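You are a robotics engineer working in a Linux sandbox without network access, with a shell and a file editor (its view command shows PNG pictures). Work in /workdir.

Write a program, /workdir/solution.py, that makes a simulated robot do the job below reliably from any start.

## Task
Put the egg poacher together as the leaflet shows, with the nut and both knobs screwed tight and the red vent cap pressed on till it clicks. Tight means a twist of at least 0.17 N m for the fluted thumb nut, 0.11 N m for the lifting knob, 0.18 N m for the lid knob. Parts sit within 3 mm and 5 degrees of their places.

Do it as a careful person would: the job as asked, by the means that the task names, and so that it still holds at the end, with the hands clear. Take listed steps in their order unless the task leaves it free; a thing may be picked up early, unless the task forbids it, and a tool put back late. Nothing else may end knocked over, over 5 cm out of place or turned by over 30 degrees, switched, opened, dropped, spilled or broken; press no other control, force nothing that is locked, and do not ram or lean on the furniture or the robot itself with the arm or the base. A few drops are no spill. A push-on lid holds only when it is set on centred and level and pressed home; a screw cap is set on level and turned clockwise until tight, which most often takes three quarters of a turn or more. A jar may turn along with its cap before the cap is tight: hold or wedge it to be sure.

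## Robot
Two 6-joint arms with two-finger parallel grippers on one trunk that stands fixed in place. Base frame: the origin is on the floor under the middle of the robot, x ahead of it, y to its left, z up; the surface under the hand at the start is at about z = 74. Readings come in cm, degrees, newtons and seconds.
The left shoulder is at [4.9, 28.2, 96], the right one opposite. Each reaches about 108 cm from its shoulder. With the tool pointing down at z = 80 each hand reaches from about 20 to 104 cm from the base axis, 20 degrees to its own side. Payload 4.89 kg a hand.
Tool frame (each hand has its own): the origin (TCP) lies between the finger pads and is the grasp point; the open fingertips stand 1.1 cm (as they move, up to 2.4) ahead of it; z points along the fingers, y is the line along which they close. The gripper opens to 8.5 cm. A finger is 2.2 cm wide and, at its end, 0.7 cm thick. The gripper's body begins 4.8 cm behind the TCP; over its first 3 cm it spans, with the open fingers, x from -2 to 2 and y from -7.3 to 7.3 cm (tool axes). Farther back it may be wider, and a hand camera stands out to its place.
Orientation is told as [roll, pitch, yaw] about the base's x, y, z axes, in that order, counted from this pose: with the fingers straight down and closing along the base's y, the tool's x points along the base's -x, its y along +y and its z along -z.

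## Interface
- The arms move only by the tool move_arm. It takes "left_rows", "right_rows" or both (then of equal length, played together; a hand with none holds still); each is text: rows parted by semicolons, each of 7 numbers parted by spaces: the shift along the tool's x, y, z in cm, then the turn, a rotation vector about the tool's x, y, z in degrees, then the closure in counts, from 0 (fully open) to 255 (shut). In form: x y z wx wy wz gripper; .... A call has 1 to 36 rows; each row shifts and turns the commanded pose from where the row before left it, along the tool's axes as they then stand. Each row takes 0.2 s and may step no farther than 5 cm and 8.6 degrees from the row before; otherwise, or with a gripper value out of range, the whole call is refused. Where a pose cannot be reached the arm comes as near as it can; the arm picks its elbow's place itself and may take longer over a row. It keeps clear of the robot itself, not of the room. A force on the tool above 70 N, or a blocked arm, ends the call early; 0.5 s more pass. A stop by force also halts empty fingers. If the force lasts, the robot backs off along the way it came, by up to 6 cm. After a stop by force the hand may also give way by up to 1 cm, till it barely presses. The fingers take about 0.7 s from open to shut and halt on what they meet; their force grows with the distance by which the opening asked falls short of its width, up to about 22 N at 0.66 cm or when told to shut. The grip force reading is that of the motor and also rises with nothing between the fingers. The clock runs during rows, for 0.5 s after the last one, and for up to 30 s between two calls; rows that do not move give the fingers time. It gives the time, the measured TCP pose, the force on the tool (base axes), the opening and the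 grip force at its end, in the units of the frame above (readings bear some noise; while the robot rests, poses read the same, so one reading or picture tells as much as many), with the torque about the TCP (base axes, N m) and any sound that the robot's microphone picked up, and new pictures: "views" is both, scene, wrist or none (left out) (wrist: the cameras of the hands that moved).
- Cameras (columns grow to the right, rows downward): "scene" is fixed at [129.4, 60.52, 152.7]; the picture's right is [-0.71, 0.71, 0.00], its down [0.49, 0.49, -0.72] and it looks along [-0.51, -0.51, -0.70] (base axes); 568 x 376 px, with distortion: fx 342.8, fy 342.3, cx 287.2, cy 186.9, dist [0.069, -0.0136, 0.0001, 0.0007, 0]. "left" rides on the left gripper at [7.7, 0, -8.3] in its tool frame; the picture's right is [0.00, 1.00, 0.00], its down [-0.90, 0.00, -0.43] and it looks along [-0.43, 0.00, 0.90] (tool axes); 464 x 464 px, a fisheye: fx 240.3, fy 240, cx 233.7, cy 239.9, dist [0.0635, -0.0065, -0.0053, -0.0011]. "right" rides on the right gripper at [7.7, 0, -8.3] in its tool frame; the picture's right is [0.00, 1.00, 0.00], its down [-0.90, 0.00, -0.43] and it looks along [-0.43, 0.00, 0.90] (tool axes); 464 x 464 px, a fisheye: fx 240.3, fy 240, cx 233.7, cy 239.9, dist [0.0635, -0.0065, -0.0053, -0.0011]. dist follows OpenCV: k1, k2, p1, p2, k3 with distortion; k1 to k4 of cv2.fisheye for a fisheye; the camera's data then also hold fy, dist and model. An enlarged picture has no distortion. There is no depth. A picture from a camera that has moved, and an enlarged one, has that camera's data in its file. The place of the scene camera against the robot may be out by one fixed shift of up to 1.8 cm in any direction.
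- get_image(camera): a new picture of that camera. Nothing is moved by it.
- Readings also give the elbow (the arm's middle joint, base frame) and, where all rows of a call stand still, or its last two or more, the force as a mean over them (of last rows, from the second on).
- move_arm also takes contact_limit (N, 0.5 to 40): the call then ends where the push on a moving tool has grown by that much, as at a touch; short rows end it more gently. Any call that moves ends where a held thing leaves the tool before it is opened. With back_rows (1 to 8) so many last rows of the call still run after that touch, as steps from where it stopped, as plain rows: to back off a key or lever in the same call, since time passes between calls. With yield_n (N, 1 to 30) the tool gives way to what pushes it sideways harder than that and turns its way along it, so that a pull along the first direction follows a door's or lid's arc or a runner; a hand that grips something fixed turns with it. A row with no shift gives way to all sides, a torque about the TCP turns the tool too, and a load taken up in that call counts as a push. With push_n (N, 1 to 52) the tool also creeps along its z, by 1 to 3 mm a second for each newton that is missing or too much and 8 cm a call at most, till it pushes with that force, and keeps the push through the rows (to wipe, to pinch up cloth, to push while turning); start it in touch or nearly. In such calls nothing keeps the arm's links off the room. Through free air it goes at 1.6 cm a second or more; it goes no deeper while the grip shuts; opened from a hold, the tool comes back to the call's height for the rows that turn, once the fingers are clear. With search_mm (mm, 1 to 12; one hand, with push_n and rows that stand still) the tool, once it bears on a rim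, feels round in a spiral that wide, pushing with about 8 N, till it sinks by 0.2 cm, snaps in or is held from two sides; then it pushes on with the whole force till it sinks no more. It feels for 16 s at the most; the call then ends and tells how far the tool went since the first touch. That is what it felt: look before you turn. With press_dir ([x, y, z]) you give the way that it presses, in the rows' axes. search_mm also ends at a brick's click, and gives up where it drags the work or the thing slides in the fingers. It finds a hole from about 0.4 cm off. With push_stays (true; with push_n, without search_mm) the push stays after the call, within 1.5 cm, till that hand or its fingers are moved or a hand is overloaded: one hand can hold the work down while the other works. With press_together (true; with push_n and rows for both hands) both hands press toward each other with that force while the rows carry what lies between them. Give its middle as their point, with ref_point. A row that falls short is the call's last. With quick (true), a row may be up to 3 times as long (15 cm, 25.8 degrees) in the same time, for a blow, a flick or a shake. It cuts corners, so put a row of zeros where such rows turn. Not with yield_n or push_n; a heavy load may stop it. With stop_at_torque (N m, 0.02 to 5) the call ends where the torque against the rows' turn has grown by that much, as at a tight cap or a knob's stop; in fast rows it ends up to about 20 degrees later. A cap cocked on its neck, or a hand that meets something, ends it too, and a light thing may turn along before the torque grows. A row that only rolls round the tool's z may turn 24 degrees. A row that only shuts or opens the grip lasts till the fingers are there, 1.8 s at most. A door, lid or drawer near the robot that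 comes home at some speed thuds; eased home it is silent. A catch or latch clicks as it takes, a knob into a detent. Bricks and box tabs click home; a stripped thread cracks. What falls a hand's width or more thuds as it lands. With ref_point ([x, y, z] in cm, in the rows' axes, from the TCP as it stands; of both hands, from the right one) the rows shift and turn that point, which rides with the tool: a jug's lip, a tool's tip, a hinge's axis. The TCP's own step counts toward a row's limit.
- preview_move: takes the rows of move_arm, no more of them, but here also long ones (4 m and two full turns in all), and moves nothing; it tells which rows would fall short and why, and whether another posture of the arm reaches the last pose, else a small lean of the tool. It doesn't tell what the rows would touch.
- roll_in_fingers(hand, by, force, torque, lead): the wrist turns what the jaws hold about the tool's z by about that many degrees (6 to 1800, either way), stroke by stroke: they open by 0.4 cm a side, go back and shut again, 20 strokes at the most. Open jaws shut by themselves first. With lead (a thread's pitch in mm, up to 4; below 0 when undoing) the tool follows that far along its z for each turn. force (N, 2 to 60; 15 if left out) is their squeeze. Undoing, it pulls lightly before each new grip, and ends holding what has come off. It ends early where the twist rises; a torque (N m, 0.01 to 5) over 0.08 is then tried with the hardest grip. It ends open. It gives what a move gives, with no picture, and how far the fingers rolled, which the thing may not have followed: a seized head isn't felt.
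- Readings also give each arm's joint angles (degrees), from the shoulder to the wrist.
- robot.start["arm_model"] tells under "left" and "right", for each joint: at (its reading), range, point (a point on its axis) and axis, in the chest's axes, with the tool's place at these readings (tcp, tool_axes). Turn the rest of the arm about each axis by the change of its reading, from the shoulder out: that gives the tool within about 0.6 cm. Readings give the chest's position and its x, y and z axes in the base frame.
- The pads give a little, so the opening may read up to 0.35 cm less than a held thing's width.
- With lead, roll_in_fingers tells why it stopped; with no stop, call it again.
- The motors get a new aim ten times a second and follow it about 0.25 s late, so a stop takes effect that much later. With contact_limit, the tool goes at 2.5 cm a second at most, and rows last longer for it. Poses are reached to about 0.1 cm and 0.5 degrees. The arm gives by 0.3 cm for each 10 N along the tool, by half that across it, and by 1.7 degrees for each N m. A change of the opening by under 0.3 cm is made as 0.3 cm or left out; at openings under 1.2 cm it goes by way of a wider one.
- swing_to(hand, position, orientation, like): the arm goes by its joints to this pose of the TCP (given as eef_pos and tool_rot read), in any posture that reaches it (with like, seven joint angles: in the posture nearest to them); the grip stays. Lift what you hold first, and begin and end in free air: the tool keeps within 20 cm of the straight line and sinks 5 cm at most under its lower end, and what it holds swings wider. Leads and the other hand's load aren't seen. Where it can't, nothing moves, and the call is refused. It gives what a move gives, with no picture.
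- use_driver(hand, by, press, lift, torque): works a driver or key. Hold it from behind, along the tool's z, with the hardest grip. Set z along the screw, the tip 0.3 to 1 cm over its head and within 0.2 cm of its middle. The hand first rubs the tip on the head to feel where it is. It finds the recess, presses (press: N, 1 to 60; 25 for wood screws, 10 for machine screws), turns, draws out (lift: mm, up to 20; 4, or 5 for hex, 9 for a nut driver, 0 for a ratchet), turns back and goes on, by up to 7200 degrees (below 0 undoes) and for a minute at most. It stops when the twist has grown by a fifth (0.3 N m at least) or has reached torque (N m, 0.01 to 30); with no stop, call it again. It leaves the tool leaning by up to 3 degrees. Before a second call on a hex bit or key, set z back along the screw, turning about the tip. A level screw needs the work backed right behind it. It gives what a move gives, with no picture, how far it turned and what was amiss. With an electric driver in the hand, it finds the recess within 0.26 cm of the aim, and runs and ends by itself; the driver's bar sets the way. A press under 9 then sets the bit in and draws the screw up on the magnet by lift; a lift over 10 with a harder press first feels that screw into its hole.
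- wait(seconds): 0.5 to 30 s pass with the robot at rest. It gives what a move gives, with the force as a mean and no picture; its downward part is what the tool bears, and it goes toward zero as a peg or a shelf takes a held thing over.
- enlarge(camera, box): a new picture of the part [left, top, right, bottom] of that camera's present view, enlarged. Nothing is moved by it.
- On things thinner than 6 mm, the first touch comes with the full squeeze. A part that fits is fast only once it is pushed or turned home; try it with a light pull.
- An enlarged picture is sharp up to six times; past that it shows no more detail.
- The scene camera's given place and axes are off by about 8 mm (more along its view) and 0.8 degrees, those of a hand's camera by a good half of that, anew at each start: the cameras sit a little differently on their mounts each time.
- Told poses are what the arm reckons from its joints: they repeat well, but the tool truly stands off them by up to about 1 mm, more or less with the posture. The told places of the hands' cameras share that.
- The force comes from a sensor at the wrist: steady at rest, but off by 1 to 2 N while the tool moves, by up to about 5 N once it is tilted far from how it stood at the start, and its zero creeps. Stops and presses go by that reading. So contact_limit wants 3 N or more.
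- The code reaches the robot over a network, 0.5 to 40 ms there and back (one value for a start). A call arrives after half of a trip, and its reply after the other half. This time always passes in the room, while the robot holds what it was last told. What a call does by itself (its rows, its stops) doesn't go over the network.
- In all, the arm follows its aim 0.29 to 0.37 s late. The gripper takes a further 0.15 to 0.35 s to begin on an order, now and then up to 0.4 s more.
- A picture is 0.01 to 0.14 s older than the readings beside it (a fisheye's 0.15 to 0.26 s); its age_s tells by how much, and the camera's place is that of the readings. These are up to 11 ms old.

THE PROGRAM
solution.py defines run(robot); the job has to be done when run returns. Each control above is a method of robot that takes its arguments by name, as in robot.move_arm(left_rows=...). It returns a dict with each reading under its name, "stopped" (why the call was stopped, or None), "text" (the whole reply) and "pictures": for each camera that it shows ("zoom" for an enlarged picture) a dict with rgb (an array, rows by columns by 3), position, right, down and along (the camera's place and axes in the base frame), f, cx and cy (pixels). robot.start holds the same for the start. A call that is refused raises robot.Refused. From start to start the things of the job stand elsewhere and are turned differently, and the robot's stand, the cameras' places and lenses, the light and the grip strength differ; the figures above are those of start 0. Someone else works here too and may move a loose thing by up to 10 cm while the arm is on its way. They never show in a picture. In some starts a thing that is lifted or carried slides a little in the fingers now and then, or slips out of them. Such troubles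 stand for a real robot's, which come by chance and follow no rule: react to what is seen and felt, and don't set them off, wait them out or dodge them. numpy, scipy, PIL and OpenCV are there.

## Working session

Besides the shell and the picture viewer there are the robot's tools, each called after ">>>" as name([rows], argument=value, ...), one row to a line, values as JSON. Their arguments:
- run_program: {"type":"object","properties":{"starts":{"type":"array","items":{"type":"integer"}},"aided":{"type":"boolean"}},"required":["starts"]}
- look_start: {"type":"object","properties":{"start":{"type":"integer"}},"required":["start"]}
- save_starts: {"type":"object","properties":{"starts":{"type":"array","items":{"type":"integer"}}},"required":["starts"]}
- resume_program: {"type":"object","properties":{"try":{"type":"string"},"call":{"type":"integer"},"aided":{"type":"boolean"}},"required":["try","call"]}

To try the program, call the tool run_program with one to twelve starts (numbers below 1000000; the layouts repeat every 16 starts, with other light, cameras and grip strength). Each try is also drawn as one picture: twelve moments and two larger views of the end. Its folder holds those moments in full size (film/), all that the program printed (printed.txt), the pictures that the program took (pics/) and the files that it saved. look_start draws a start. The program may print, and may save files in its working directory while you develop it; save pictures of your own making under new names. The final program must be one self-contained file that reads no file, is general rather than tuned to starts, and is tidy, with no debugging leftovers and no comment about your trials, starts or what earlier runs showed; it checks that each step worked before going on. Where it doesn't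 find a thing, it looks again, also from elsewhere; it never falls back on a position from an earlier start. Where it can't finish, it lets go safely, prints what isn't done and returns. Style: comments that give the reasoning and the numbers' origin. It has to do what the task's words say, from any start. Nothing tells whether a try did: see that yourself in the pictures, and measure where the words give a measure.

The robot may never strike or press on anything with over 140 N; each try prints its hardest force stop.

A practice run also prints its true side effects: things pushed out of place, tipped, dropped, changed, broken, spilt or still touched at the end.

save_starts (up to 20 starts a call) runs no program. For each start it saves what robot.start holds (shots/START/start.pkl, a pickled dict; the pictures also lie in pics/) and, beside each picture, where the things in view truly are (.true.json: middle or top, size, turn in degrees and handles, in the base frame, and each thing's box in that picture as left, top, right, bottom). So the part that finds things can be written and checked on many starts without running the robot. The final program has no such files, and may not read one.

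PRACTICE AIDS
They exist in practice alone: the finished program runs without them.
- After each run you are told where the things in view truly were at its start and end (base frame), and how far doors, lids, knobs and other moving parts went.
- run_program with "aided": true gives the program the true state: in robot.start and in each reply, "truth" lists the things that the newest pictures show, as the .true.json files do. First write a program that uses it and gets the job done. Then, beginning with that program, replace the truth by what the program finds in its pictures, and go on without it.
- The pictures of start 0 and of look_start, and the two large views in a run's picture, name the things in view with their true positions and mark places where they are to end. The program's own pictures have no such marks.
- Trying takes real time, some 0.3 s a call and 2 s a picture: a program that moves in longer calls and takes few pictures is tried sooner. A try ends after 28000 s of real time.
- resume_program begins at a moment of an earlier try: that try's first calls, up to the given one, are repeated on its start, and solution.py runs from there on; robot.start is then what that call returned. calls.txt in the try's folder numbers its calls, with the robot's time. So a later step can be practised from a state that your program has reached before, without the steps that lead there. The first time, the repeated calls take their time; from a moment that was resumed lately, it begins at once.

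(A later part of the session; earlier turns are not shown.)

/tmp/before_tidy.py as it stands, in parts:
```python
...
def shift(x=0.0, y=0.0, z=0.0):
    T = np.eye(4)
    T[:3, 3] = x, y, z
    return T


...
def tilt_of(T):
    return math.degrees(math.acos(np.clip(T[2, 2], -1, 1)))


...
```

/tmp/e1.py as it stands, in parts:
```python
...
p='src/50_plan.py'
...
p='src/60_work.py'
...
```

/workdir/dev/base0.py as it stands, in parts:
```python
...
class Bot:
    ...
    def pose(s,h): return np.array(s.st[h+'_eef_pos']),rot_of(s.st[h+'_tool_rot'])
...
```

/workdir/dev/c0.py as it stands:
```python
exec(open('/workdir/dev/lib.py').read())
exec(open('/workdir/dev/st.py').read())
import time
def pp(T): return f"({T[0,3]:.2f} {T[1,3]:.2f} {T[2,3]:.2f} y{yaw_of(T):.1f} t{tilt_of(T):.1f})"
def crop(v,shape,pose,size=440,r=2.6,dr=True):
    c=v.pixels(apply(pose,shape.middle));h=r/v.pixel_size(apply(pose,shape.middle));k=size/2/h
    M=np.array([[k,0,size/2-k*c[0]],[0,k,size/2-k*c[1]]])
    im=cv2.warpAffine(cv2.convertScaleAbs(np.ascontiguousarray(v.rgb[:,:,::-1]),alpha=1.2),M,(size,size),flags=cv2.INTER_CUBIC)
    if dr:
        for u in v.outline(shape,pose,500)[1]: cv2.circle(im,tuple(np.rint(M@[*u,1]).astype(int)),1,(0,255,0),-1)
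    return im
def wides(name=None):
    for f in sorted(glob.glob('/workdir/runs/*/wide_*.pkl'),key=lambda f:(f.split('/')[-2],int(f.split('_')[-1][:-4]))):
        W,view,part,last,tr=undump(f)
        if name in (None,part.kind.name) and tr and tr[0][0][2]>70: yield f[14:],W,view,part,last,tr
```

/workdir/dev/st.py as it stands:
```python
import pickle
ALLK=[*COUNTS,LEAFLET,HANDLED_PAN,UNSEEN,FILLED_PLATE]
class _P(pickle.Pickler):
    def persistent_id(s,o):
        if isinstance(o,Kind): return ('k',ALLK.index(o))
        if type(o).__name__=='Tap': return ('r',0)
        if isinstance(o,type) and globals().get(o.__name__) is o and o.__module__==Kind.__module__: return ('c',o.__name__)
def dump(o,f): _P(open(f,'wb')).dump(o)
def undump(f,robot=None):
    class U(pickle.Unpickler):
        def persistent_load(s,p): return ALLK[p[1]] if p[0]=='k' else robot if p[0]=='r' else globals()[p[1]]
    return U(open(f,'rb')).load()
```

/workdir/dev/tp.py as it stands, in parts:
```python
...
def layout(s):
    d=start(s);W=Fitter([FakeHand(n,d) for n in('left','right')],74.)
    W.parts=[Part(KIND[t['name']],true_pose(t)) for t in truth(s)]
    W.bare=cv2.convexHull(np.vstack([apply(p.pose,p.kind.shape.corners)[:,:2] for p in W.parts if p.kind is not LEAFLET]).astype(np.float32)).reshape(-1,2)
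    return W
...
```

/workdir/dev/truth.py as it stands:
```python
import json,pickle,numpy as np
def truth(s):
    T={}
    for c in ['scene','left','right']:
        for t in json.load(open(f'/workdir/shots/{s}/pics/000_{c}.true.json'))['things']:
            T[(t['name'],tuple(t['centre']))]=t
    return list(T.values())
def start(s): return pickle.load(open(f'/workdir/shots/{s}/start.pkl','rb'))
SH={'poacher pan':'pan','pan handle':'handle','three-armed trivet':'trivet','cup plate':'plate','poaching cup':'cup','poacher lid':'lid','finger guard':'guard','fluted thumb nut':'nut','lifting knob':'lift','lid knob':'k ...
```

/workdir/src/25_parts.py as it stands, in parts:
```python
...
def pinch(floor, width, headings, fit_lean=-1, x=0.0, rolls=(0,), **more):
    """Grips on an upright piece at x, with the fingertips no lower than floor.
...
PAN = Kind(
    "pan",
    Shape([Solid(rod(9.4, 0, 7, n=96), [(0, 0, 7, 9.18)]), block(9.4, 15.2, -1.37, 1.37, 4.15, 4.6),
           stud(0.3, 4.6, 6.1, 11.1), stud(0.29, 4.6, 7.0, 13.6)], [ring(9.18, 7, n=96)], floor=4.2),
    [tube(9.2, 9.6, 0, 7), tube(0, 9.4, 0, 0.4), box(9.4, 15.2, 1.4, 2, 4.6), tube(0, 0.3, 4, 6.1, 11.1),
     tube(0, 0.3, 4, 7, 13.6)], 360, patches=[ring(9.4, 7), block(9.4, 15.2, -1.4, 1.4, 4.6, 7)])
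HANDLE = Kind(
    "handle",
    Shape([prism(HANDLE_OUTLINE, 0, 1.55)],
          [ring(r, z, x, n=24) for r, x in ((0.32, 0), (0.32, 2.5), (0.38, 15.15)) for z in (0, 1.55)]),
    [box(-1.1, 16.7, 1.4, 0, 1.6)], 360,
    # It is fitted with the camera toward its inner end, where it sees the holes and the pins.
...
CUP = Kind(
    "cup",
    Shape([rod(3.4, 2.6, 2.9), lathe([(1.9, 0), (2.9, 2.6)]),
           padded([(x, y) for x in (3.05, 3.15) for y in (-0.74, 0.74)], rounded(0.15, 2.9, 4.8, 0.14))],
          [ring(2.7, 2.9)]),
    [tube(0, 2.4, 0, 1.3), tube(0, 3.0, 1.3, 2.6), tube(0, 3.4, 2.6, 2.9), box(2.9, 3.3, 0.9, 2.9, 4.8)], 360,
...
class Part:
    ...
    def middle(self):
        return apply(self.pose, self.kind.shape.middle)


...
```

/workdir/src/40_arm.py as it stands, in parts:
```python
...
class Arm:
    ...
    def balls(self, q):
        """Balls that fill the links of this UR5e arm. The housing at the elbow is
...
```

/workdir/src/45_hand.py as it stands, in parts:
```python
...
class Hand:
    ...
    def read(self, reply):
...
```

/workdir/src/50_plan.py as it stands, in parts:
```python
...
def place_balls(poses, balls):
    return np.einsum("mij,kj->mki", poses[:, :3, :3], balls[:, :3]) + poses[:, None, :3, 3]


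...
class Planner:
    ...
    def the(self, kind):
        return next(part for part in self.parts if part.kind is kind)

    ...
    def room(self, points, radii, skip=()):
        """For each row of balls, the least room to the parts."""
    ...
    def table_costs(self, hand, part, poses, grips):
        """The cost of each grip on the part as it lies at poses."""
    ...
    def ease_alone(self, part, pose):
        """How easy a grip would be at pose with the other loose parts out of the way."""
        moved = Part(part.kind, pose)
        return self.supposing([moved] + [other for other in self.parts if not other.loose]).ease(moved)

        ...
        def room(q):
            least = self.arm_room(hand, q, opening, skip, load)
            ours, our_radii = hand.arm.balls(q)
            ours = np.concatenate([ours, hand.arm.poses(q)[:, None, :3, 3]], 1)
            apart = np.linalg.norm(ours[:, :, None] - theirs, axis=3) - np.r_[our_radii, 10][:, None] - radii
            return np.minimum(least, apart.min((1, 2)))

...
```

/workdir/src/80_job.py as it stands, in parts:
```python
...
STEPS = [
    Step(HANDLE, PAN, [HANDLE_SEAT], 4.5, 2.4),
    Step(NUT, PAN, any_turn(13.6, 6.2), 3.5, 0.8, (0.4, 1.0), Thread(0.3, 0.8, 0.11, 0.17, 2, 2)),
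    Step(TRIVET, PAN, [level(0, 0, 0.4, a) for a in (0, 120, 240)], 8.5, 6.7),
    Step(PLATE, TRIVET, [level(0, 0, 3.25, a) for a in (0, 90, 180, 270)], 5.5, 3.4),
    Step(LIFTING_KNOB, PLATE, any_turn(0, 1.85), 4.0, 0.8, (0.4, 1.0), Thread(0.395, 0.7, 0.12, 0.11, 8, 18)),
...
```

```bash
cd /workdir; echo ---91; grep -v "^  #" runs/043_start91/log.txt | cut -c1-400 | head -60; ls runs/043_start91/pics | head -80
```

```text
---91
scan pan(76.07 -28.51 74.00 y-68.1 t0.0)0.56 pan(75.82 -6.49 74.00 y-90.2 t0.0)0.43 trivet(49.69 28.54 74.00 y89.3 t0.0)0.89 handle(71.75 19.80 74.00 y8.9 t0.0)0.66 cup(62.35 42.28 74.00 y-96.0 t0.0)0.95 cup(87.40 12.59 74.00 y173.5 t0.0)0.87 cup(58.02 2.08 74.00 y170.8 t0.0)0.70 finger guard(60.64 -23.26 74.00 y-0.0 t0.0)0.79 lifting knob(66.41 32.90 74.00 y6.4 t0.0)0.75 vent cap(60.10 -15.32 74.
scan pan(75.54 -6.47 74.00 y-4.7 t0.0)0.61 cup(59.95 13.35 74.00 y-179.1 t0.0)0.83 nut(71.30 8.43 74.00 y5.4 t0.0)0.82 (13s)
scan  (4s)
scan  (4s)
scan lid(79.52 -35.18 74.00 y-107.9 t0.0)0.58 plate(47.23 -40.39 74.00 y76.2 t0.0)0.89 lid knob(73.49 -53.75 74.00 y-0.0 t0.0)0.87 (10s)
scan pan(78.84 -32.06 74.00 y-91.4 t0.0)0.63 (7s)
scan  (4s)
scan  (2s)
scan lid knob(59.17 -21.02 74.00 y-0.0 t0.0)0.30 (10s)
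scan  (2s)
scan  (2s)
scan  (1s)
scan handle(47.89 16.15 74.00 y-178.0 t0.0)0.27 (6s)
scan  (6s)
scan  (3s)
scan  (5s)
scan vent cap(59.59 -15.29 74.00 y-0.0 t0.0)0.86 (9s)
scan  (8s)
TROUBLE in survey : the lid could not be found
scan pan(76.12 -28.53 74.00 y-68.6 t0.0)0.54 pan(75.75 -6.58 74.00 y-89.5 t0.0)0.36 trivet(49.69 28.52 74.00 y89.3 t0.0)0.89 handle(71.76 19.81 74.00 y8.6 t0.0)0.81 cup(62.35 42.26 74.00 y-96.0 t0.0)0.94 cup(87.41 12.58 74.00 y173.7 t0.0)0.86 cup(58.03 2.06 74.00 y170.7 t0.0)0.72 finger guard(60.67 -23.28 74.00 y-0.0 t0.0)0.79 lifting knob(66.42 32.89 74.00 y5.6 t0.0)0.75 vent cap(60.11 -15.32 74.
scan pan(75.56 -6.48 74.00 y-4.6 t0.0)0.61 cup(59.98 13.36 74.00 y-179.1 t0.0)0.83 nut(71.27 8.46 74.00 y6.7 t0.0)0.76 (9s)
scan  (1s)
scan  (2s)
scan lid(79.51 -35.25 74.00 y-107.8 t0.0)0.56 plate(47.22 -40.46 74.00 y76.2 t0.0)0.89 lid knob(73.51 -53.83 74.00 y-0.0 t0.0)0.88 (7s)
scan pan(78.83 -32.11 74.00 y-91.2 t0.0)0.61 (3s)
scan  (4s)
scan  (2s)
scan lid knob(59.10 -21.04 74.00 y-0.0 t0.0)0.31 (5s)
scan  (2s)
scan  (2s)
scan  (1s)
scan handle(31.71 15.92 74.00 y-0.3 t0.0)0.27 (3s)
scan  (4s)
scan  (3s)
scan  (4s)
scan  (2s)
scan vent cap(60.02 -15.26 74.00 y-0.0 t0.0)0.92 (4s)
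TROUBLE in survey : the lid could not be found
CLEAR
000_left.json
000_left.png
000_right.json
000_right.png
000_scene.json
000_scene.png
004_left.json
004_left.png
005_zoom.json
005_zoom.png
006_zoom.json
006_zoom.png
007_zoom.json
007_zoom.png
008_zoom.json
008_zoom.png
009_zoom.json
009_zoom.png
010_zoom.json
010_zoom.png
011_zoom.json
011_zoom.png
012_zoom.json
012_zoom.png
013_zoom.json
013_zoom.png
014_zoom.json
014_zoom.png
015_zoom.json
015_zoom.png
018_left.json
018_left.png
019_zoom.json
019_zoom.png
020_zoom.json
020_zoom.png
021_zoom.json
021_zoom.png
023_zoom.json
023_zoom.png
024_zoom.json
024_zoom.png
026_left.json
026_left.png
027_zoom.json
027_zoom.png
030_left.json
030_left.png
031_zoom.json
031_zoom.png
035_right.json
035_right.png
036_zoom.json
036_zoom.png
037_zoom.json
037_zoom.png
039_zoom.json
039_zoom.png
040_zoom.json
040_zoom.png
042_right.json
042_right.png
043_zoom.json
043_zoom.png
046_right.json
046_right.png
047_zoom.json
047_zoom.png
048_zoom.json
048_zoom.png
050_right.json
050_right.png
051_zoom.json
051_zoom.png
056_left.json
056_left.png
057_zoom.json
057_zoom.png
058_zoom.json
058_zoom.png
```

```bash
cd /workdir; grep -v "^  #" runs/043_start86/log.txt | head -10 | cut -c1-1200; grep -n "^scan vent cap" -B6 runs/043_start86/log.txt | cut -c1-200; sed -n '/STEP 12/,$p' runs/043_start86/log.txt | head -40 | cut -c1-200; ls runs/043_start86/pics | sed -n 1,110p | grep png | tr '\n' ' '
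```

```text
scan trivet(59.59 43.23 74.00 y81.1 t0.0)0.78 handle(76.80 24.04 74.00 y-76.6 t0.0)0.87 cup(92.08 23.21 74.00 y44.3 t0.0)0.84 cup(64.21 18.19 74.00 y-133.8 t0.0)0.73 cup(62.18 3.96 74.00 y160.2 t0.0)0.71 finger guard(60.89 -12.76 74.00 y-0.0 t0.0)0.76 nut(55.81 21.50 74.00 y10.4 t0.0)0.67 vent cap(98.06 -6.07 74.00 y-0.0 t0.0)0.91 (17s)
scan pan(76.82 -9.53 74.00 y94.2 t0.0)0.68 cup(90.22 44.30 74.00 y178.2 t0.0)0.89 lifting knob(84.66 36.70 74.00 y-27.9 t0.0)0.79 (14s)
scan nut(75.09 2.19 74.00 y-19.1 t0.0)0.50 (6s)
scan trivet(59.69 44.35 74.00 y81.1 t0.0)0.79 handle(54.82 15.59 74.00 y-178.7 t0.0)0.27 nut(77.05 1.69 74.00 y-17.6 t0.0)0.32 lifting knob(84.08 37.94 74.00 y31.1 t0.0)0.71 (12s)
scan lid(84.30 -32.93 74.00 y-88.6 t0.0)0.49 plate(55.19 -42.50 74.00 y32.1 t0.0)0.94 lid knob(78.42 -49.48 74.00 y-0.0 t0.0)0.82 vent cap(98.43 -6.63 74.00 y-0.0 t0.0)0.71 (13s)
scan pan(83.54 -29.94 74.00 y-90.5 t0.0)0.47 lid(84.60 -32.77 74.00 y-89.0 t0.0)0.83 (8s)
scan vent cap(98.92 -7.09 74.00 y-0.0 t0.0)0.88 (2s)
scan  (7s)
SURVEY table 74.02 leaflet(55.60 -6.00 74.02 y-0.0 t0.0); plate(55.12 -42.97 74.02 y32.4 t0.0); vent cap(96.56 -6.37 74.02 y-0.0 t0.0); cup(90.33 45.70 74.02 y177.6 t0.0); handle(76.93 24.55 74.02 y-77.2 t0.0); cup(92.58 23.55 74.02 y-170.5 t0.0); lid(84.54 -33.18 74.02 y-88.7 t0.0); lid knob(78.48 -49.80 74.02 y-0.0 t0.0); trivet(59.36 44.55 74.02 y80.8 t0.0); lifting knob(84.51 37.86 74.02 y-28.2 t0.0); finger guard(60.33 -13.25 74.02 y-0.0 t0.0); cup(63.98 18.59 74.02 y-133.9 t0.0); cup(61.79 3.92 74.02 y159.9 t0.0); pan(76.09 -9.99 74.02 y93.8 t0.0); nut(55.32 22.08 74.02 y12.5 t0.0) mounts [0.04 0.42 -1.46 0.53 0.14 0.41] [-0.46 0.06 -0.60 0.07 0.40 -0.14] (197s)
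STEP 0 handle call 75 t 98.1
53-  #48 t40.1 enlarge {'camera': 'right', 'box': [58, 121, 181, 244]}  
54-  #49 t40.1 enlarge {'camera': 'right', 'box': [0, 122, 78, 200]}  
55-scan pan(83.54 -29.94 74.00 y-90.5 t0.0)0.47 lid(84.60 -32.77 74.00 y-89.0 t0.0)0.83 (8s)
56-  #50 t46.2 move_arm15  r p[84.08 -41.96 105.99] r[-0.1 -0.1 -0.1] F[0.6 0.4 -0.2] T[-0.05 0.08 0.01] op8.51 
57-  #51 t46.2 get_image {'camera': 'right'}  
58-  #52 t46.2 enlarge {'camera': 'right', 'box': [354, 213, 432, 291]}  
59:scan vent cap(98.92 -7.09 74.00 y-0.0 t0.0)0.88 (2s)
STEP 12 vent cap call 551 t 1039.2
TAKE vent cap (96.56 -6.37 74.02 y-0.0 t0.0) right lean 32 cost 1.3 width 1.8 fits False draw None
  #552 t1044.9 move_arm15  r p[93.96 -8.72 81.32] r[0.4 -32.0 44.7] F[0.8 -1.3 1.0] T[0.15 0.14 0.15] op3.4 
  #553 t1044.9 enlarge {'camera': 'right', 'box': [180, 181, 289, 290]}  
see seize vent cap (97.50 -5.44 74.02 y-0.0 t0.0) moved [0.94 0.93 0.00 0.00 0.00 0.00] share 0.27
    ev (97.50 -5.44 74.02 y-0.0 t0.0) -75 0.26
TROUBLE in take : the vent cap is not where it was
FIND vent cap
  #554 t1047.8 move_arm11  r p[87.05 -10.18 93.71] r[-0.1 -12.3 21.8] F[1.1 -0.4 0.0] T[0.07 0.14 0.04] op8.51 
  #555 t1047.8 get_image {'camera': 'right'}  
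CLUES [98.3 -6.8 74.9]2.5:0.60 (0s)
  #556 t1047.8 enlarge {'camera': 'right', 'box': [183, 202, 272, 291]}  
hint (99.86 -6.14 74.39 y22.7 t90.2) 1.39 (1s)
EXAMINE (99.86 -6.14 74.39 y22.7 t90.2)
  #557 t1051.2 move_arm10  r p[93.96 -8.38 83.58] r[0.0 -24.1 20.3] F[0.9 -0.6 1.1] T[0.08 0.17 0.08] op8.51 
  #558 t1051.2 enlarge {'camera': 'right', 'box': [184, 186, 289, 291]}  
  #559 t1054.1 move_arm11  r p[95.61 -10.7 83.51] r[0.2 -24.1 50.1] F[0.8 -0.2 0.6] T[0.02 0.14 0.05] op8.51 
  #560 t1054.1 enlarge {'camera': 'right', 'box': [183, 186, 288, 291]}  
  #561 t1057.8 move_arm15  r p[93.66 -5.59 83.52] r[0.0 -24.2 -9.8] F[1.8 -0.6 0.6] T[0.11 0.24 0.04] op8.51 
  #562 t1057.8 enlarge {'camera': 'right', 'box': [185, 186, 290, 291]}  
    ev (99.77 -6.17 74.63 y28.1 t91.8) -2 0.50
    ev (98.99 -6.49 73.88 y0.9 t0.7) 637 1.00
    ev (99.74 -6.21 74.71 y21.2 t94.3) 14 0.51
    ev (98.98 -6.50 75.47 y171.4 t179.6) 232 0.69
    ev (99.67 -6.19 74.85 y19.4 t103.2) 39 0.53
    ev (99.61 -6.23 74.97 y49.8 t108.8) -31 0.48
    ev (99.56 -6.29 74.93 y17.9 t97.0) -108 0.42
    ev (98.99 -6.49 73.88 y0.9 t0.7) 637 1.00
see examine vent cap (98.98 -6.49 74.02 y0.9 t0.0) moved [-0.01 -0.00 0.00 0.00 0.00 0.00] share 0.47
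    ev (98.98 -6.49 74.02 y0.9 t0.0) 436 1.00
EXAMINED True (98.98 -6.49 74.02 y0.9 t0.0) fallen False (13s)
FOUND (98.98 -6.49 74.02 y0.9 t0.0) (16s)
STEP 12 vent cap call 562 t 1057.8
TROUBLE in stand : no way was found to move the vent cap
STEP 12 vent cap call 562 t 1057.8
TROUBLE in stand : no way was found to move the vent cap
STEP 12 vent cap call 562 t 1057.8
TROUBLE in stand : no way was found to move the vent cap
STEP 12 vent cap call 562 t 1057.8
TROUBLE in stand : no way was found to move the vent cap
000_left.png 000_right.png 000_scene.png 004_left.png 005_zoom.png 006_zoom.png 007_zoom.png 008_zoom.png 009_zoom.png 010_zoom.png 011_zoom.png 012_zoom.png 013_zoom.png 014_zoom.png 015_zoom.png 018_left.png 019_zoom.png 020_zoom.png 021_zoom.png 022_zoom.png 023_zoom.png 024_zoom.png 027_left.png 028_zoom.png 029_zoom.png 030_zoom.png 032_left.png 033_zoom.png 034_zoom.png 036_zoom.png 037_zoom.png 038_zoom.png 039_zoom.png 040_zoom.png 044_right.png 045_zoom.png 046_zoom.png 047_zoom.png 048_zoom.png 049_zoom.png 052_right.png 053_zoom.png 054_zoom.png 055_zoom.png 058_right.png 059_zoom.png 061_right.png 062_zoom.png 063_zoom.png 067_zoom.png 069_zoom.png 072_zoom.png 074_zoom.png 079_zoom.png 081_zoom.png 
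```

```bash
cd /workdir; cat dev/s3.py | head -50; cat dev/sv.py; cat dev/lib.py; cat dev/tp.py; cat dev/lay.py; ls dev/survey shots
```

```text
from sv import *
import time
KS=[PAN,LID,PLATE,TRIVET,HANDLE,CUP,GUARD,LID_KNOB,NUT,LIFTING_KNOB,CAP]
CONF={PAN:[LID],LID:[PAN,PLATE],PLATE:[LID,TRIVET],GUARD:[LID_KNOB,NUT],LID_KNOB:[GUARD,NUT],NUT:[LID_KNOB]}
TR={k:[] for k in KS};FA={k:[] for k in KS};rng=np.random.default_rng(0);ims=[]
for s in SV:
    vs,parts,st=survey(s,False);raw=[v for t,v in vs if t=='raw'];cal=survey(s)[0];t0=time.time()
    L=find_leaflet(raw,74.);lt=[p for p in parts if p.kind is LEAFLET][0].pose;t1=time.time()
    for (i,v),(_,vc) in zip(vs,cal):
        if i=='raw': continue
        p=parts[i];k=p.kind
        g=shift(*rng.normal(0,.15,2))@p.pose@about_middle(k,rng.uniform(-4,4)+(180*rng.integers(2) if k is HANDLE else 0) if k in(HANDLE,TRIVET,PLATE) else rng.uniform(0,360))
        q,sh=identify(k,v,g)
        q2=vc.pose@inv(v.pose)@q;way=q2[:3,3]-vc.pose[:3,3];q2=level(*(q2[:3,3]+way*(74-q2[2,3])/way[2]),yaw_of(q2))
        q2,sh2=locate(k,[vc],q2,0.8,180)
        e=(sh,sh2,flat_gap(q2,p.pose),abs(wrap(yaw_of(q2)-yaw_of(p.pose),k.period)) if k.period else 0);TR[k].append(e)
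        if e[0]<.5 or e[1]<.5 or e[2]>.5 or e[3]>8:
            im=draw(vc,[(k.shape,q2)],1.0);cv2.putText(im,f'{s} '+' '.join(f'{x:.2f}' for x in e),(5,25),0,0.8,(0,255,255),2);ims.append(im)
        for k2 in CONF.get(k,[]): FA[k2].append((round(identify(k2,v,p.pose)[1],2),k.name))
    print(s,f'{t1-t0:.1f}s {time.time()-t1:.1f}s',six_of(inv(lt)@L).round(1)[[0,1,5]],end='; ')
print()
for k in KS: T=np.array(TR[k]);print(f'{k.name:13}',len(T),np.sort(T[:,0])[:4].round(2),np.sort(T[:,1])[:3].round(2),'err',np.sort(T[:,2])[-2:].round(2),np.sort(T[:,3])[-3:].round(1),'false',sorted(FA[k])[-2:])
mont(ims[:20],5,'/workdir/pics/m.png',340)
from tp import *
import pickle
K={k.name:k for k in KIND.values()}
SV=sorted(int(f.split('/')[-1][:-4]) for f in glob.glob('/workdir/dev/survey/*.pkl'))
def survey(s,cal=True):
    data,tr,mounts,st=pickle.load(open(f'/workdir/dev/survey/{s}.pkl','rb'))
    out=[]
    for tag,lens,png,h,pose,op in data:
        v=View({**lens,'rgb':cv2.imdecode(png,1)},mounts[h] if cal else np.eye(4),[(so,pose) for so in hand_solids(round(op,1))])
        out.append((tag,v))
    return out,[Part(K[n],p) for n,p in tr],st
import sys,glob,json,os
sys.path.insert(0,'/workdir/dev')
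for f in sorted(glob.glob('/workdir/src/[0-8]*.py')): exec(compile(open(f).read(),f,'exec'))
from mont import mont
from scipy.spatial import cKDTree
def load(f):
    d=json.load(open(f.replace('.png','.json')))
    d={k:(np.array(v) if isinstance(v,list) else v) for k,v in d.items()}
    d['rgb']=np.ascontiguousarray(cv2.imread(f)[:,:,::-1])
    return d
def draw(view,items,gain=1.3,col=(0,255,0),count=500):
    im=cv2.convertScaleAbs(np.ascontiguousarray(view.rgb[:,:,::-1]),alpha=gain)
    for shape,pose in items:
        p,uv,n=view.outline(shape,pose,count)
        for u in uv: 
            im[int(round(u[1])),int(round(u[0]))]=col
    return im
def fitdims(make,par,free,views,pose,sigma=ANY_HEIGHT,mount=None,reaches=(14,10,7,5,4,3,3,2.5),sp=0.3):
    par=dict(par);first=pose;p0=dict(par)
    for reach in reaches:
        sh=make(**par);pert=[make(**{**par,k:par[k]+0.01}) for k in free]
        O=[];W=[];J=[]
        for v in views:
            if mount is not None: v.pose=v.told@mount
            o,w,a,b=edge_terms(sh,v,pose,reach)
            if not len(o): continue
            pts,uv,n=v.outline(sh,pose,400)
            eye=apply(inv(pose),v.pose[:3,3]);cols=[]
            for s2 in pert:
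                q,al=s2.edge_points(eye,0.01);d,i=cKDTree(q).query(pts)
                cols.append(np.where(d<0.03,((v.pixels(apply(pose,q[i]))-uv)*n).sum(1)/0.01,0))
            O.append(o);W.append(w);J.append(np.c_[a,b,np.array(cols).T.reshape(len(o),-1)])
        O,W,J=map(np.concatenate,(O,W,J))
        sg=np.r_[sigma,[0.5 if mount is not None else 1e-5]*6,[sp]*len(free)]
        st=robust_step(O,W,J,reach,sg,np.r_[six_of(inv(first)@pose),six_of(mount) if mount is not None else np.zeros(6),[par[k]-p0[k] for k in free]])
        pose=pose@nudge(st[:6])
        if mount is not None: mount=mount@nudge(st[6:12])
        for k,d in zip(free,st[12:]): par[k]+=d
    print({k:round(float(par[k]),3) for k in free},'pose',pose[:3,3].round(3),round(yaw_of(pose),2),'share',np.mean(W*(abs(O)<1.3)).round(2),'med',np.median(abs(O[W>.5])).round(2), '' if mount is None else six_of(mount).round(3))
    return par,pose,mount
from lib import *
from truth import *
import time
KIND={'poacher pan':PAN,'pan handle':HANDLE,'three-armed trivet':TRIVET,'cup plate':PLATE,'poaching cup':CUP,'poacher lid':LID,'finger guard':GUARD,'fluted thumb nut':NUT,'lifting knob':LIFTING_KNOB,'lid knob':LID_KNOB,'vent cap':CAP,'leaflet':LEAFLET}
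def true_pose(t):
    k=KIND[t['name']];T=level(t['centre'][0],t['centre'][1],t['foot_top_z'][0],t['yaw'])
    if k is PAN: return T@shift(-2.8)
    if k is HANDLE: return T@shift(-7.8)
    if k is TRIVET: return T@shift(0,-1.98)
    if k is LID: return T@turn(z=-90)
    if k is LEAFLET: return T@turn(z=-90)@shift(9.55)
    if k is LIFTING_KNOB: return T@turn(z=30)
    return T
class FakeHand:
    part=None
    def __init__(s,n,d):
        s.name=n;s.arm=Arm(d['arm_model'][n],shift(0,0,96));s.pose=tool_pose((48,58*(1 if n=='left' else -1),112),0);s.posture=s.arm.solve(s.pose)[0]
def layout(s):
    d=start(s);W=Fitter([FakeHand(n,d) for n in('left','right')],74.)
    W.parts=[Part(KIND[t['name']],true_pose(t)) for t in truth(s)]
    W.bare=cv2.convexHull(np.vstack([apply(p.pose,p.kind.shape.corners)[:,:2] for p in W.parts if p.kind is not LEAFLET]).astype(np.float32)).reshape(-1,2)
    return W
def pp(T): return f"({T[0,3]:.2f} {T[1,3]:.2f} {T[2,3]:.2f} y{yaw_of(T):.1f} t{tilt_of(T):.1f})"
def plot(W,f):
    im=np.full((620,480,3),255,np.uint8);px=lambda p:np.c_[(p[:,0]-5)*4,(80-p[:,1])*4].astype(np.int32)
    cv2.polylines(im,[px(W.bare.reshape(-1,2))],True,(200,200,200))
    for p in W.parts:
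        for so in p.kind.shape.solids: cv2.polylines(im,[cv2.convexHull(px(apply(p.pose,so.corners)))],True,{CUP:(0,160,220),CAP:(0,0,255),LIFTING_KNOB:(255,0,0)}.get(p.kind,(0,0,0)))
    for h in W.hands: cv2.circle(im,tuple(map(int,px(h.arm.shoulder[None])[0])),92*4,(0,200,0))
    cv2.putText(im,str(f),(5,20),0,.7,(0,0,0));return im
def sim(s,W=None):
    W=W or layout(s);out=[];t0=time.time()
    def do(part,m,rise=None):
        h=m.hand;a=part.pose@m.grip.hold@shift(z=-BACK_OFF)
        b=m.goal@m.grip.hold;b=raised(b,rise) if rise else b@shift(z=-BACK_OFF)
        w1=W.way(h,h.pose,a,m.grip.opening)
        load=part.kind.balls.copy();load[:,:3]=apply(inv(m.grip.hold),load[:,:3])
        w2=W.way(h,a,b,m.grip.width,[part],load)
        part.pose=m.goal
        return f"{h.name[0].upper()}{round(m.grip.cost,1) or ''}"+('!w1' if w1 is None else '')+('!w2' if w2 is None else '')
    for part in W.parts:
        while part.loose and part.kind not in (HANDLE,TRIVET) and (e:=W.ease_alone(part,part.pose))>HARD_GRIP and part.swept<3:
            part.swept+=1;goal=W.sweeps(part);txt=f'SWEEP {part.kind.name}{part.pose[:2,3].round()} e{e:.1f}:'
            if goal is None: out.append(txt+'NONE');break
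            for _ in range(4):
                try: p,m,final=W.next_move([W.the(HANDLE)],goal)
                except Trouble: txt+='FAIL';break
                txt+=do(p,m)+f'({m.cost:.1f})'+'>'*(not final)
                if final:
                    st=goal.entries[W.goal_costs(m.hand,p,m.grip,goal).argmin()] @ inv(m.goal);part.pose=shift(*st[:3,3]*0.85)@part.pose;p.pose=st@p.pose
                    p.pose=W.stand(p,[Move(0,m.hand,m.grip,None)]).goal
                    txt+=f'->{part.pose[:2,3].round()} e{W.ease_alone(part,part.pose):.1f}';break
            out.append(txt)
    for step in STEPS:
        txt=step.kind.name[:6]+':'
        if step.kind in (HANDLE,LID):
            for part in list(W.shut_in(step.kind)):
                if m:=W.aside(part): txt+='['+part.kind.name[:6]+']'+do(part,m)
                else: txt+='['+part.kind.name[:6]+' stays]'
        for _ in range(8):
            try: part,m,final=W.next_move([p for p in W.parts if p.kind is step.kind and p.loose],W.goal_of(step))
            except Trouble as e:
                part=[p for p in W.parts if p.kind is step.kind and p.loose][0];txt+='FAIL'+str(part.pose[:2,3].round());part.pose=W.goal_of(step).poses[0];final=True
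            else: txt+=('' if part.kind is step.kind else '['+part.kind.name[:6]+']')+do(part,m,step.rise*final)+(f'({m.cost:.1f})' if m.cost>(3 if final else 6) else '')+'>'*(not final)
            if final: break
        else: txt+='LOOP'
        part.base=W.the(step.on);part.base.riders.append(part)
        if step.kind is not CUP: part.pose=part.base.pose@step.seats[0]
        if len(txt)>len(step.kind.name[:6])+4: out.append(txt)
    print(s,' '.join(out),f'{time.time()-t0:.0f}s',flush=True)
if __name__=='__main__':
    for s in map(int,sys.argv[1:]): sim(s)
from tp import *
ims=[]
for s in range(16):
    im=np.full((300,440,3),255,np.uint8)
    def px(p): return (int(220-p[1]*2.7),int(300-(p[0]-15)*2.7))
    for t in truth(s):
        k=KIND[t['name']];T=true_pose(t)
        for so in k.shape.solids:
            h=cv2.convexHull(np.array([px(p) for p in apply(T,so.corners)]))
            col={CUP:(0,180,255),CAP:(0,0,255),LIFTING_KNOB:(255,0,0),LEAFLET:(0,160,0),HANDLE:(0,0,0),LID_KNOB:(0,0,0),GUARD:(60,60,60),NUT:(200,0,200)}.get(k,(150,150,150))
            cv2.polylines(im,[h],True,col,1,cv2.LINE_AA)
    for y in(42,-42): cv2.circle(im,px((6,y)),int(92*2.7),(220,220,220),1)
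    cv2.putText(im,str(s),(5,20),0,0.7,(0,0,0),2);cv2.rectangle(im,(0,0),(439,299),(0,0,0),1)
    ims.append(im)
mont(ims,4,'/workdir/pics/lay16.png')
dev/survey:
16.pkl
17.pkl
18.pkl
19.pkl
20.pkl
21.pkl
22.pkl
23.pkl
24.pkl
25.pkl
26.pkl
27.pkl
29.pkl
31.pkl

shots:
0
1
10
11
12
13
14
15
2
3
36
37
38
4
5
6
7
8
9
```

```bash
cd /workdir; python3 - <<'E'
import glob,re,math
for f in sorted(glob.glob('runs/02[4-8]_*/log.txt')+glob.glob('runs/038_*/log.txt')+glob.glob('runs/043_*/log.txt')):
    L=[l for l in open(f) if not l.startswith('  #')]
    last=None;pend=None
    for l in L:
        m=re.match(r'TAKE (\D+?) \((\S+) (\S+) .*? (left|right) ',l)
        if m: last=(m.group(1),float(m.group(2)),float(m.group(3)),m.group(4))
        if 'TROUBLE in take' in l and ('not where' in l or 'not gripped' in l): pend=last
        m=re.match(r'FOUND \((\S+) (\S+) ',l)
        if m and pend:
            x,y=float(m.group(1)),float(m.group(2));d=math.hypot(x-pend[1],y-pend[2])
            if 2.8<d<12:
                sh=(4.9,28.2 if pend[3]=='left' else -28.2)
                r=lambda x,y:min(math.hypot(x-4.9,y-s) for s in(28.2,-28.2))
                print(f[5:16],f'{pend[0]:13} ({pend[1]:.0f},{pend[2]:.0f}) d ({x-pend[1]:+.1f},{y-pend[2]:+.1f}) |{d:.1f}| reach {r(pend[1],pend[2]):.0f}->{r(x,y):.0f}')
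            pend=None
E
```

```text
025_start39 cup           (71,24) d (+6.5,+6.1) |8.9| reach 67->73
025_start42 trivet        (56,48) d (+5.3,-3.0) |6.0| reach 55->59
025_start54 plate         (55,-43) d (+7.8,-5.5) |9.5| reach 52->61
025_start59 cup           (62,42) d (+5.8,+1.5) |6.0| reach 59->65
026_start40 cup           (65,37) d (-5.4,+3.2) |6.3| reach 61->56
026_start41 trivet        (57,53) d (-5.1,-3.4) |6.1| reach 58->52
026_start46 lifting knob  (61,24) d (-8.4,-1.0) |8.4| reach 56->48
027_start53 trivet        (53,42) d (-4.8,-7.1) |8.6| reach 50->44
028_start58 cup           (47,33) d (+6.2,+5.0) |8.0| reach 42->49
028_start60 lid knob      (84,-46) d (-5.5,+2.5) |6.0| reach 81->75
028_start69 nut           (75,15) d (+7.9,+8.7) |11.8| reach 71->78
038_start73 handle        (96,11) d (-2.1,-2.4) |3.1| reach 93->92
038_start77 cup           (63,21) d (-9.8,+1.0) |9.9| reach 59->49
038_start79 lid           (93,-30) d (-7.9,+0.7) |8.0| reach 88->80
038_start80 handle        (101,22) d (+9.1,+4.2) |10.1| reach 97->106
038_start82 trivet        (61,33) d (+8.8,+4.5) |9.9| reach 56->66
043_start83 cup           (82,23) d (+2.1,+6.0) |6.4| reach 77->79
043_start84 trivet        (45,52) d (-3.9,-5.7) |6.9| reach 47->41
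043_start85 plate         (53,-34) d (-4.9,+5.8) |7.6| reach 48->43
043_start86 cup           (90,46) d (-6.9,+1.9) |7.2| reach 87->81
043_start88 cup           (72,69) d (+5.0,-3.8) |6.3| reach 79->81
043_start89 handle        (98,15) d (-0.8,-5.1) |5.1| reach 94->94
043_start92 trivet        (52,45) d (+1.3,-6.2) |6.4| reach 50->50
```

```bash
cd /workdir; ls runs/043_start89/*.pkl runs/043_start86/*.pkl; cat > dev/f1.py <<'E'
exec(open('/workdir/dev/c0.py').read())
W=undump('/workdir/runs/043_start89/state_133.pkl');h=W.the(HANDLE)
print([ (x.name,x.arm.shoulder.round(1), x.arm.upper, x.arm.fore, x.arm.length, x.arm.offset) for x in W.hands]);print(pp(h.pose),pp(W.the(PAN).pose))
for rolls,offs in (((0,8,-8,15,-15),(0,)),((22,-22),(0,)),((30,-30),(0,)),((0,8,-8,15,-15),(15,-15)),((0,8,-8,15,-15),(30,-30)),((0,),(45,-45))):
    grips=[g for x,width in ((0,2.2),(1.0, 2.25), (3,2.3),(5.0, 2.45), (7.5, 2.55), (10.0, 2.65), (13.0, 2.75),(15.5,2.2)) for g in pinch(0.3,width,[a+o for a in (0,180) for o in offs],-1,x,rolls,play=1.6+abs(offs[0])/15)]
    for hand in W.hands:
        c=W.table_costs(hand,h,h.pose,grips);k=np.argsort(c)[:4]
        print(rolls,offs,hand.name,np.isfinite(c).sum(),[(round(c[i],1),grips[i].hold[:3,3].round(1).tolist(),round(180-tilt_of(grips[i].hold))) for i in k if c[i]<np.inf])
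E
python3 dev/f1.py
```

```text
runs/043_start86/state_425.pkl
runs/043_start86/state_553.pkl
runs/043_start89/state_105.pkl
runs/043_start89/state_88.pklTraceback (most recent call last):
  File "/workdir/dev/f1.py", line 2, in <module>
    W=undump('/workdir/runs/043_start89/state_133.pkl');h=W.the(HANDLE)
  File "<string>", line 12, in undump
FileNotFoundError: [Errno 2] No such file or directory: '/workdir/runs/043_start89/state_133.pkl'
```

```bash
cd /workdir; sed -i 's/state_133.pkl.);h=W.the(HANDLE)/state_105.pkl'"'"');h=W.the(HANDLE);h.pose=level(97.19,10.36,73.94,58.8)/' dev/f1.py; python3 dev/f1.py; cat > dev/f2.py <<'E'
from tp import *
import collections
rng=np.random.default_rng(1);tot=collections.Counter();bad=collections.Counter();out=[]
for s in map(int,sys.argv[1:]):
    W=layout(s)
    for step in STEPS:
        part=[p for p in W.parts if p.kind is step.kind and p.loose][0];p0=part.pose;n=b=0
        far=min(math.dist(part.middle[:2],h.arm.shoulder[:2]) for h in W.hands)
        for _ in range(60):
            a=rng.uniform(0,2*np.pi);d=rng.uniform(5,10);part.pose=shift(d*np.cos(a),d*np.sin(a))@p0
            if W.room(place_balls(part.pose[None],part.kind.balls),part.kind.balls[:,3],[part])[0]<0.8: continue
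            n+=1
            if W.ease_alone(part,part.pose)==np.inf: b+=1;out.append((s,part.kind.name,part.pose))
            if n>=16: break
        part.pose=p0;tot[part.kind.name]+=1;bad[part.kind.name]+=b/max(n,1)
        if b: print(s,part.kind.name,pp(p0),f'far {far:.0f} ease {W.ease_alone(part,p0):.1f}',b,n,flush=True)
        part.base=W.the(step.on);part.base.riders.append(part)
        part.pose=part.base.pose@step.seats[sum(r.kind is CUP for r in part.base.riders)-1 if step.kind is CUP else 0]
print({k:round(bad[k]/tot[k],3) for k in tot},sum(bad.values())/sum(tot.values()))
import pickle;pickle.dump(out,open(f'/tmp/f2_{sys.argv[1]}.pkl','wb'))
E
cd dev; (python3 f2.py 0 1 2 3 4 5 6 7 > /tmp/a.txt 2>&1 &) ; python3 f2.py 8 9 10 11 12 13 14 15; sleep 20; cat /tmp/a.txt
```

```text
[('left', array([ 6., 42., 96.]), np.float64(42.50142119401719), np.float64(39.19274639507663), np.float64(24.201067999999996), np.float64(-13.399954)), ('right', array([  6., -42.,  96.]), np.float64(42.4992772548539), np.float64(39.208444243471824), np.float64(24.201133), np.float64(13.398644000000003))]
(97.19 10.36 73.94 y58.8 t0.0) (83.95 9.94 73.94 y89.3 t0.0)
(0, 8, -8, 15, -15) (0,) left 0 []
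(0, 8, -8, 15, -15) (0,) right 0 []
(22, -22) (0,) left 1 [(np.float64(4.8), [7.1, 0.9, 3.3], 31)]
(22, -22) (0,) right 0 []
(30, -30) (0,) left 0 []
(30, -30) (0,) right 0 []
(0, 8, -8, 15, -15) (15, -15) left 2 [(np.float64(3.7), [2.9, 0.7, 3.1], 19), (np.float64(3.9), [2.9, 0.7, 3.1], 19)]
(0, 8, -8, 15, -15) (15, -15) right 0 []
(0, 8, -8, 15, -15) (30, -30) left 13 [(np.float64(2.4), [5.0, 0.7, 3.2], 23), (np.float64(2.6), [3.0, 0.7, 3.2], 23), (np.float64(2.7), [3.1, 0.7, 3.1], 19), (np.float64(2.9), [5.0, 0.7, 3.2], 23)]
(0, 8, -8, 15, -15) (30, -30) right 0 []
(0,) (45, -45) left 0 []
(0,) (45, -45) right 0 []
8 lifting knob (49.40 36.30 74.00 y-42.0 t0.0) far 44 ease 0.0 5 16
9 handle (98.20 15.35 74.00 y60.0 t0.0) far 98 ease 2.8 11 16
9 vent cap (101.10 7.00 74.00 y-66.0 t0.0) far 101 ease inf 8 16
10 cup (101.40 21.40 74.00 y67.0 t0.0) far 98 ease 1.6 2 16
10 finger guard (95.60 0.10 74.00 y-89.0 t0.0) far 99 ease inf 8 16
12 vent cap (94.80 -9.30 74.00 y104.0 t0.0) far 95 ease 0.9 9 16
13 cup (63.30 20.70 74.00 y-8.0 t0.0) far 61 ease 2.6 3 16
Still running in the background as job /tmp/bash_jobs.1000/870c05eaf349 (pid 13427).
```

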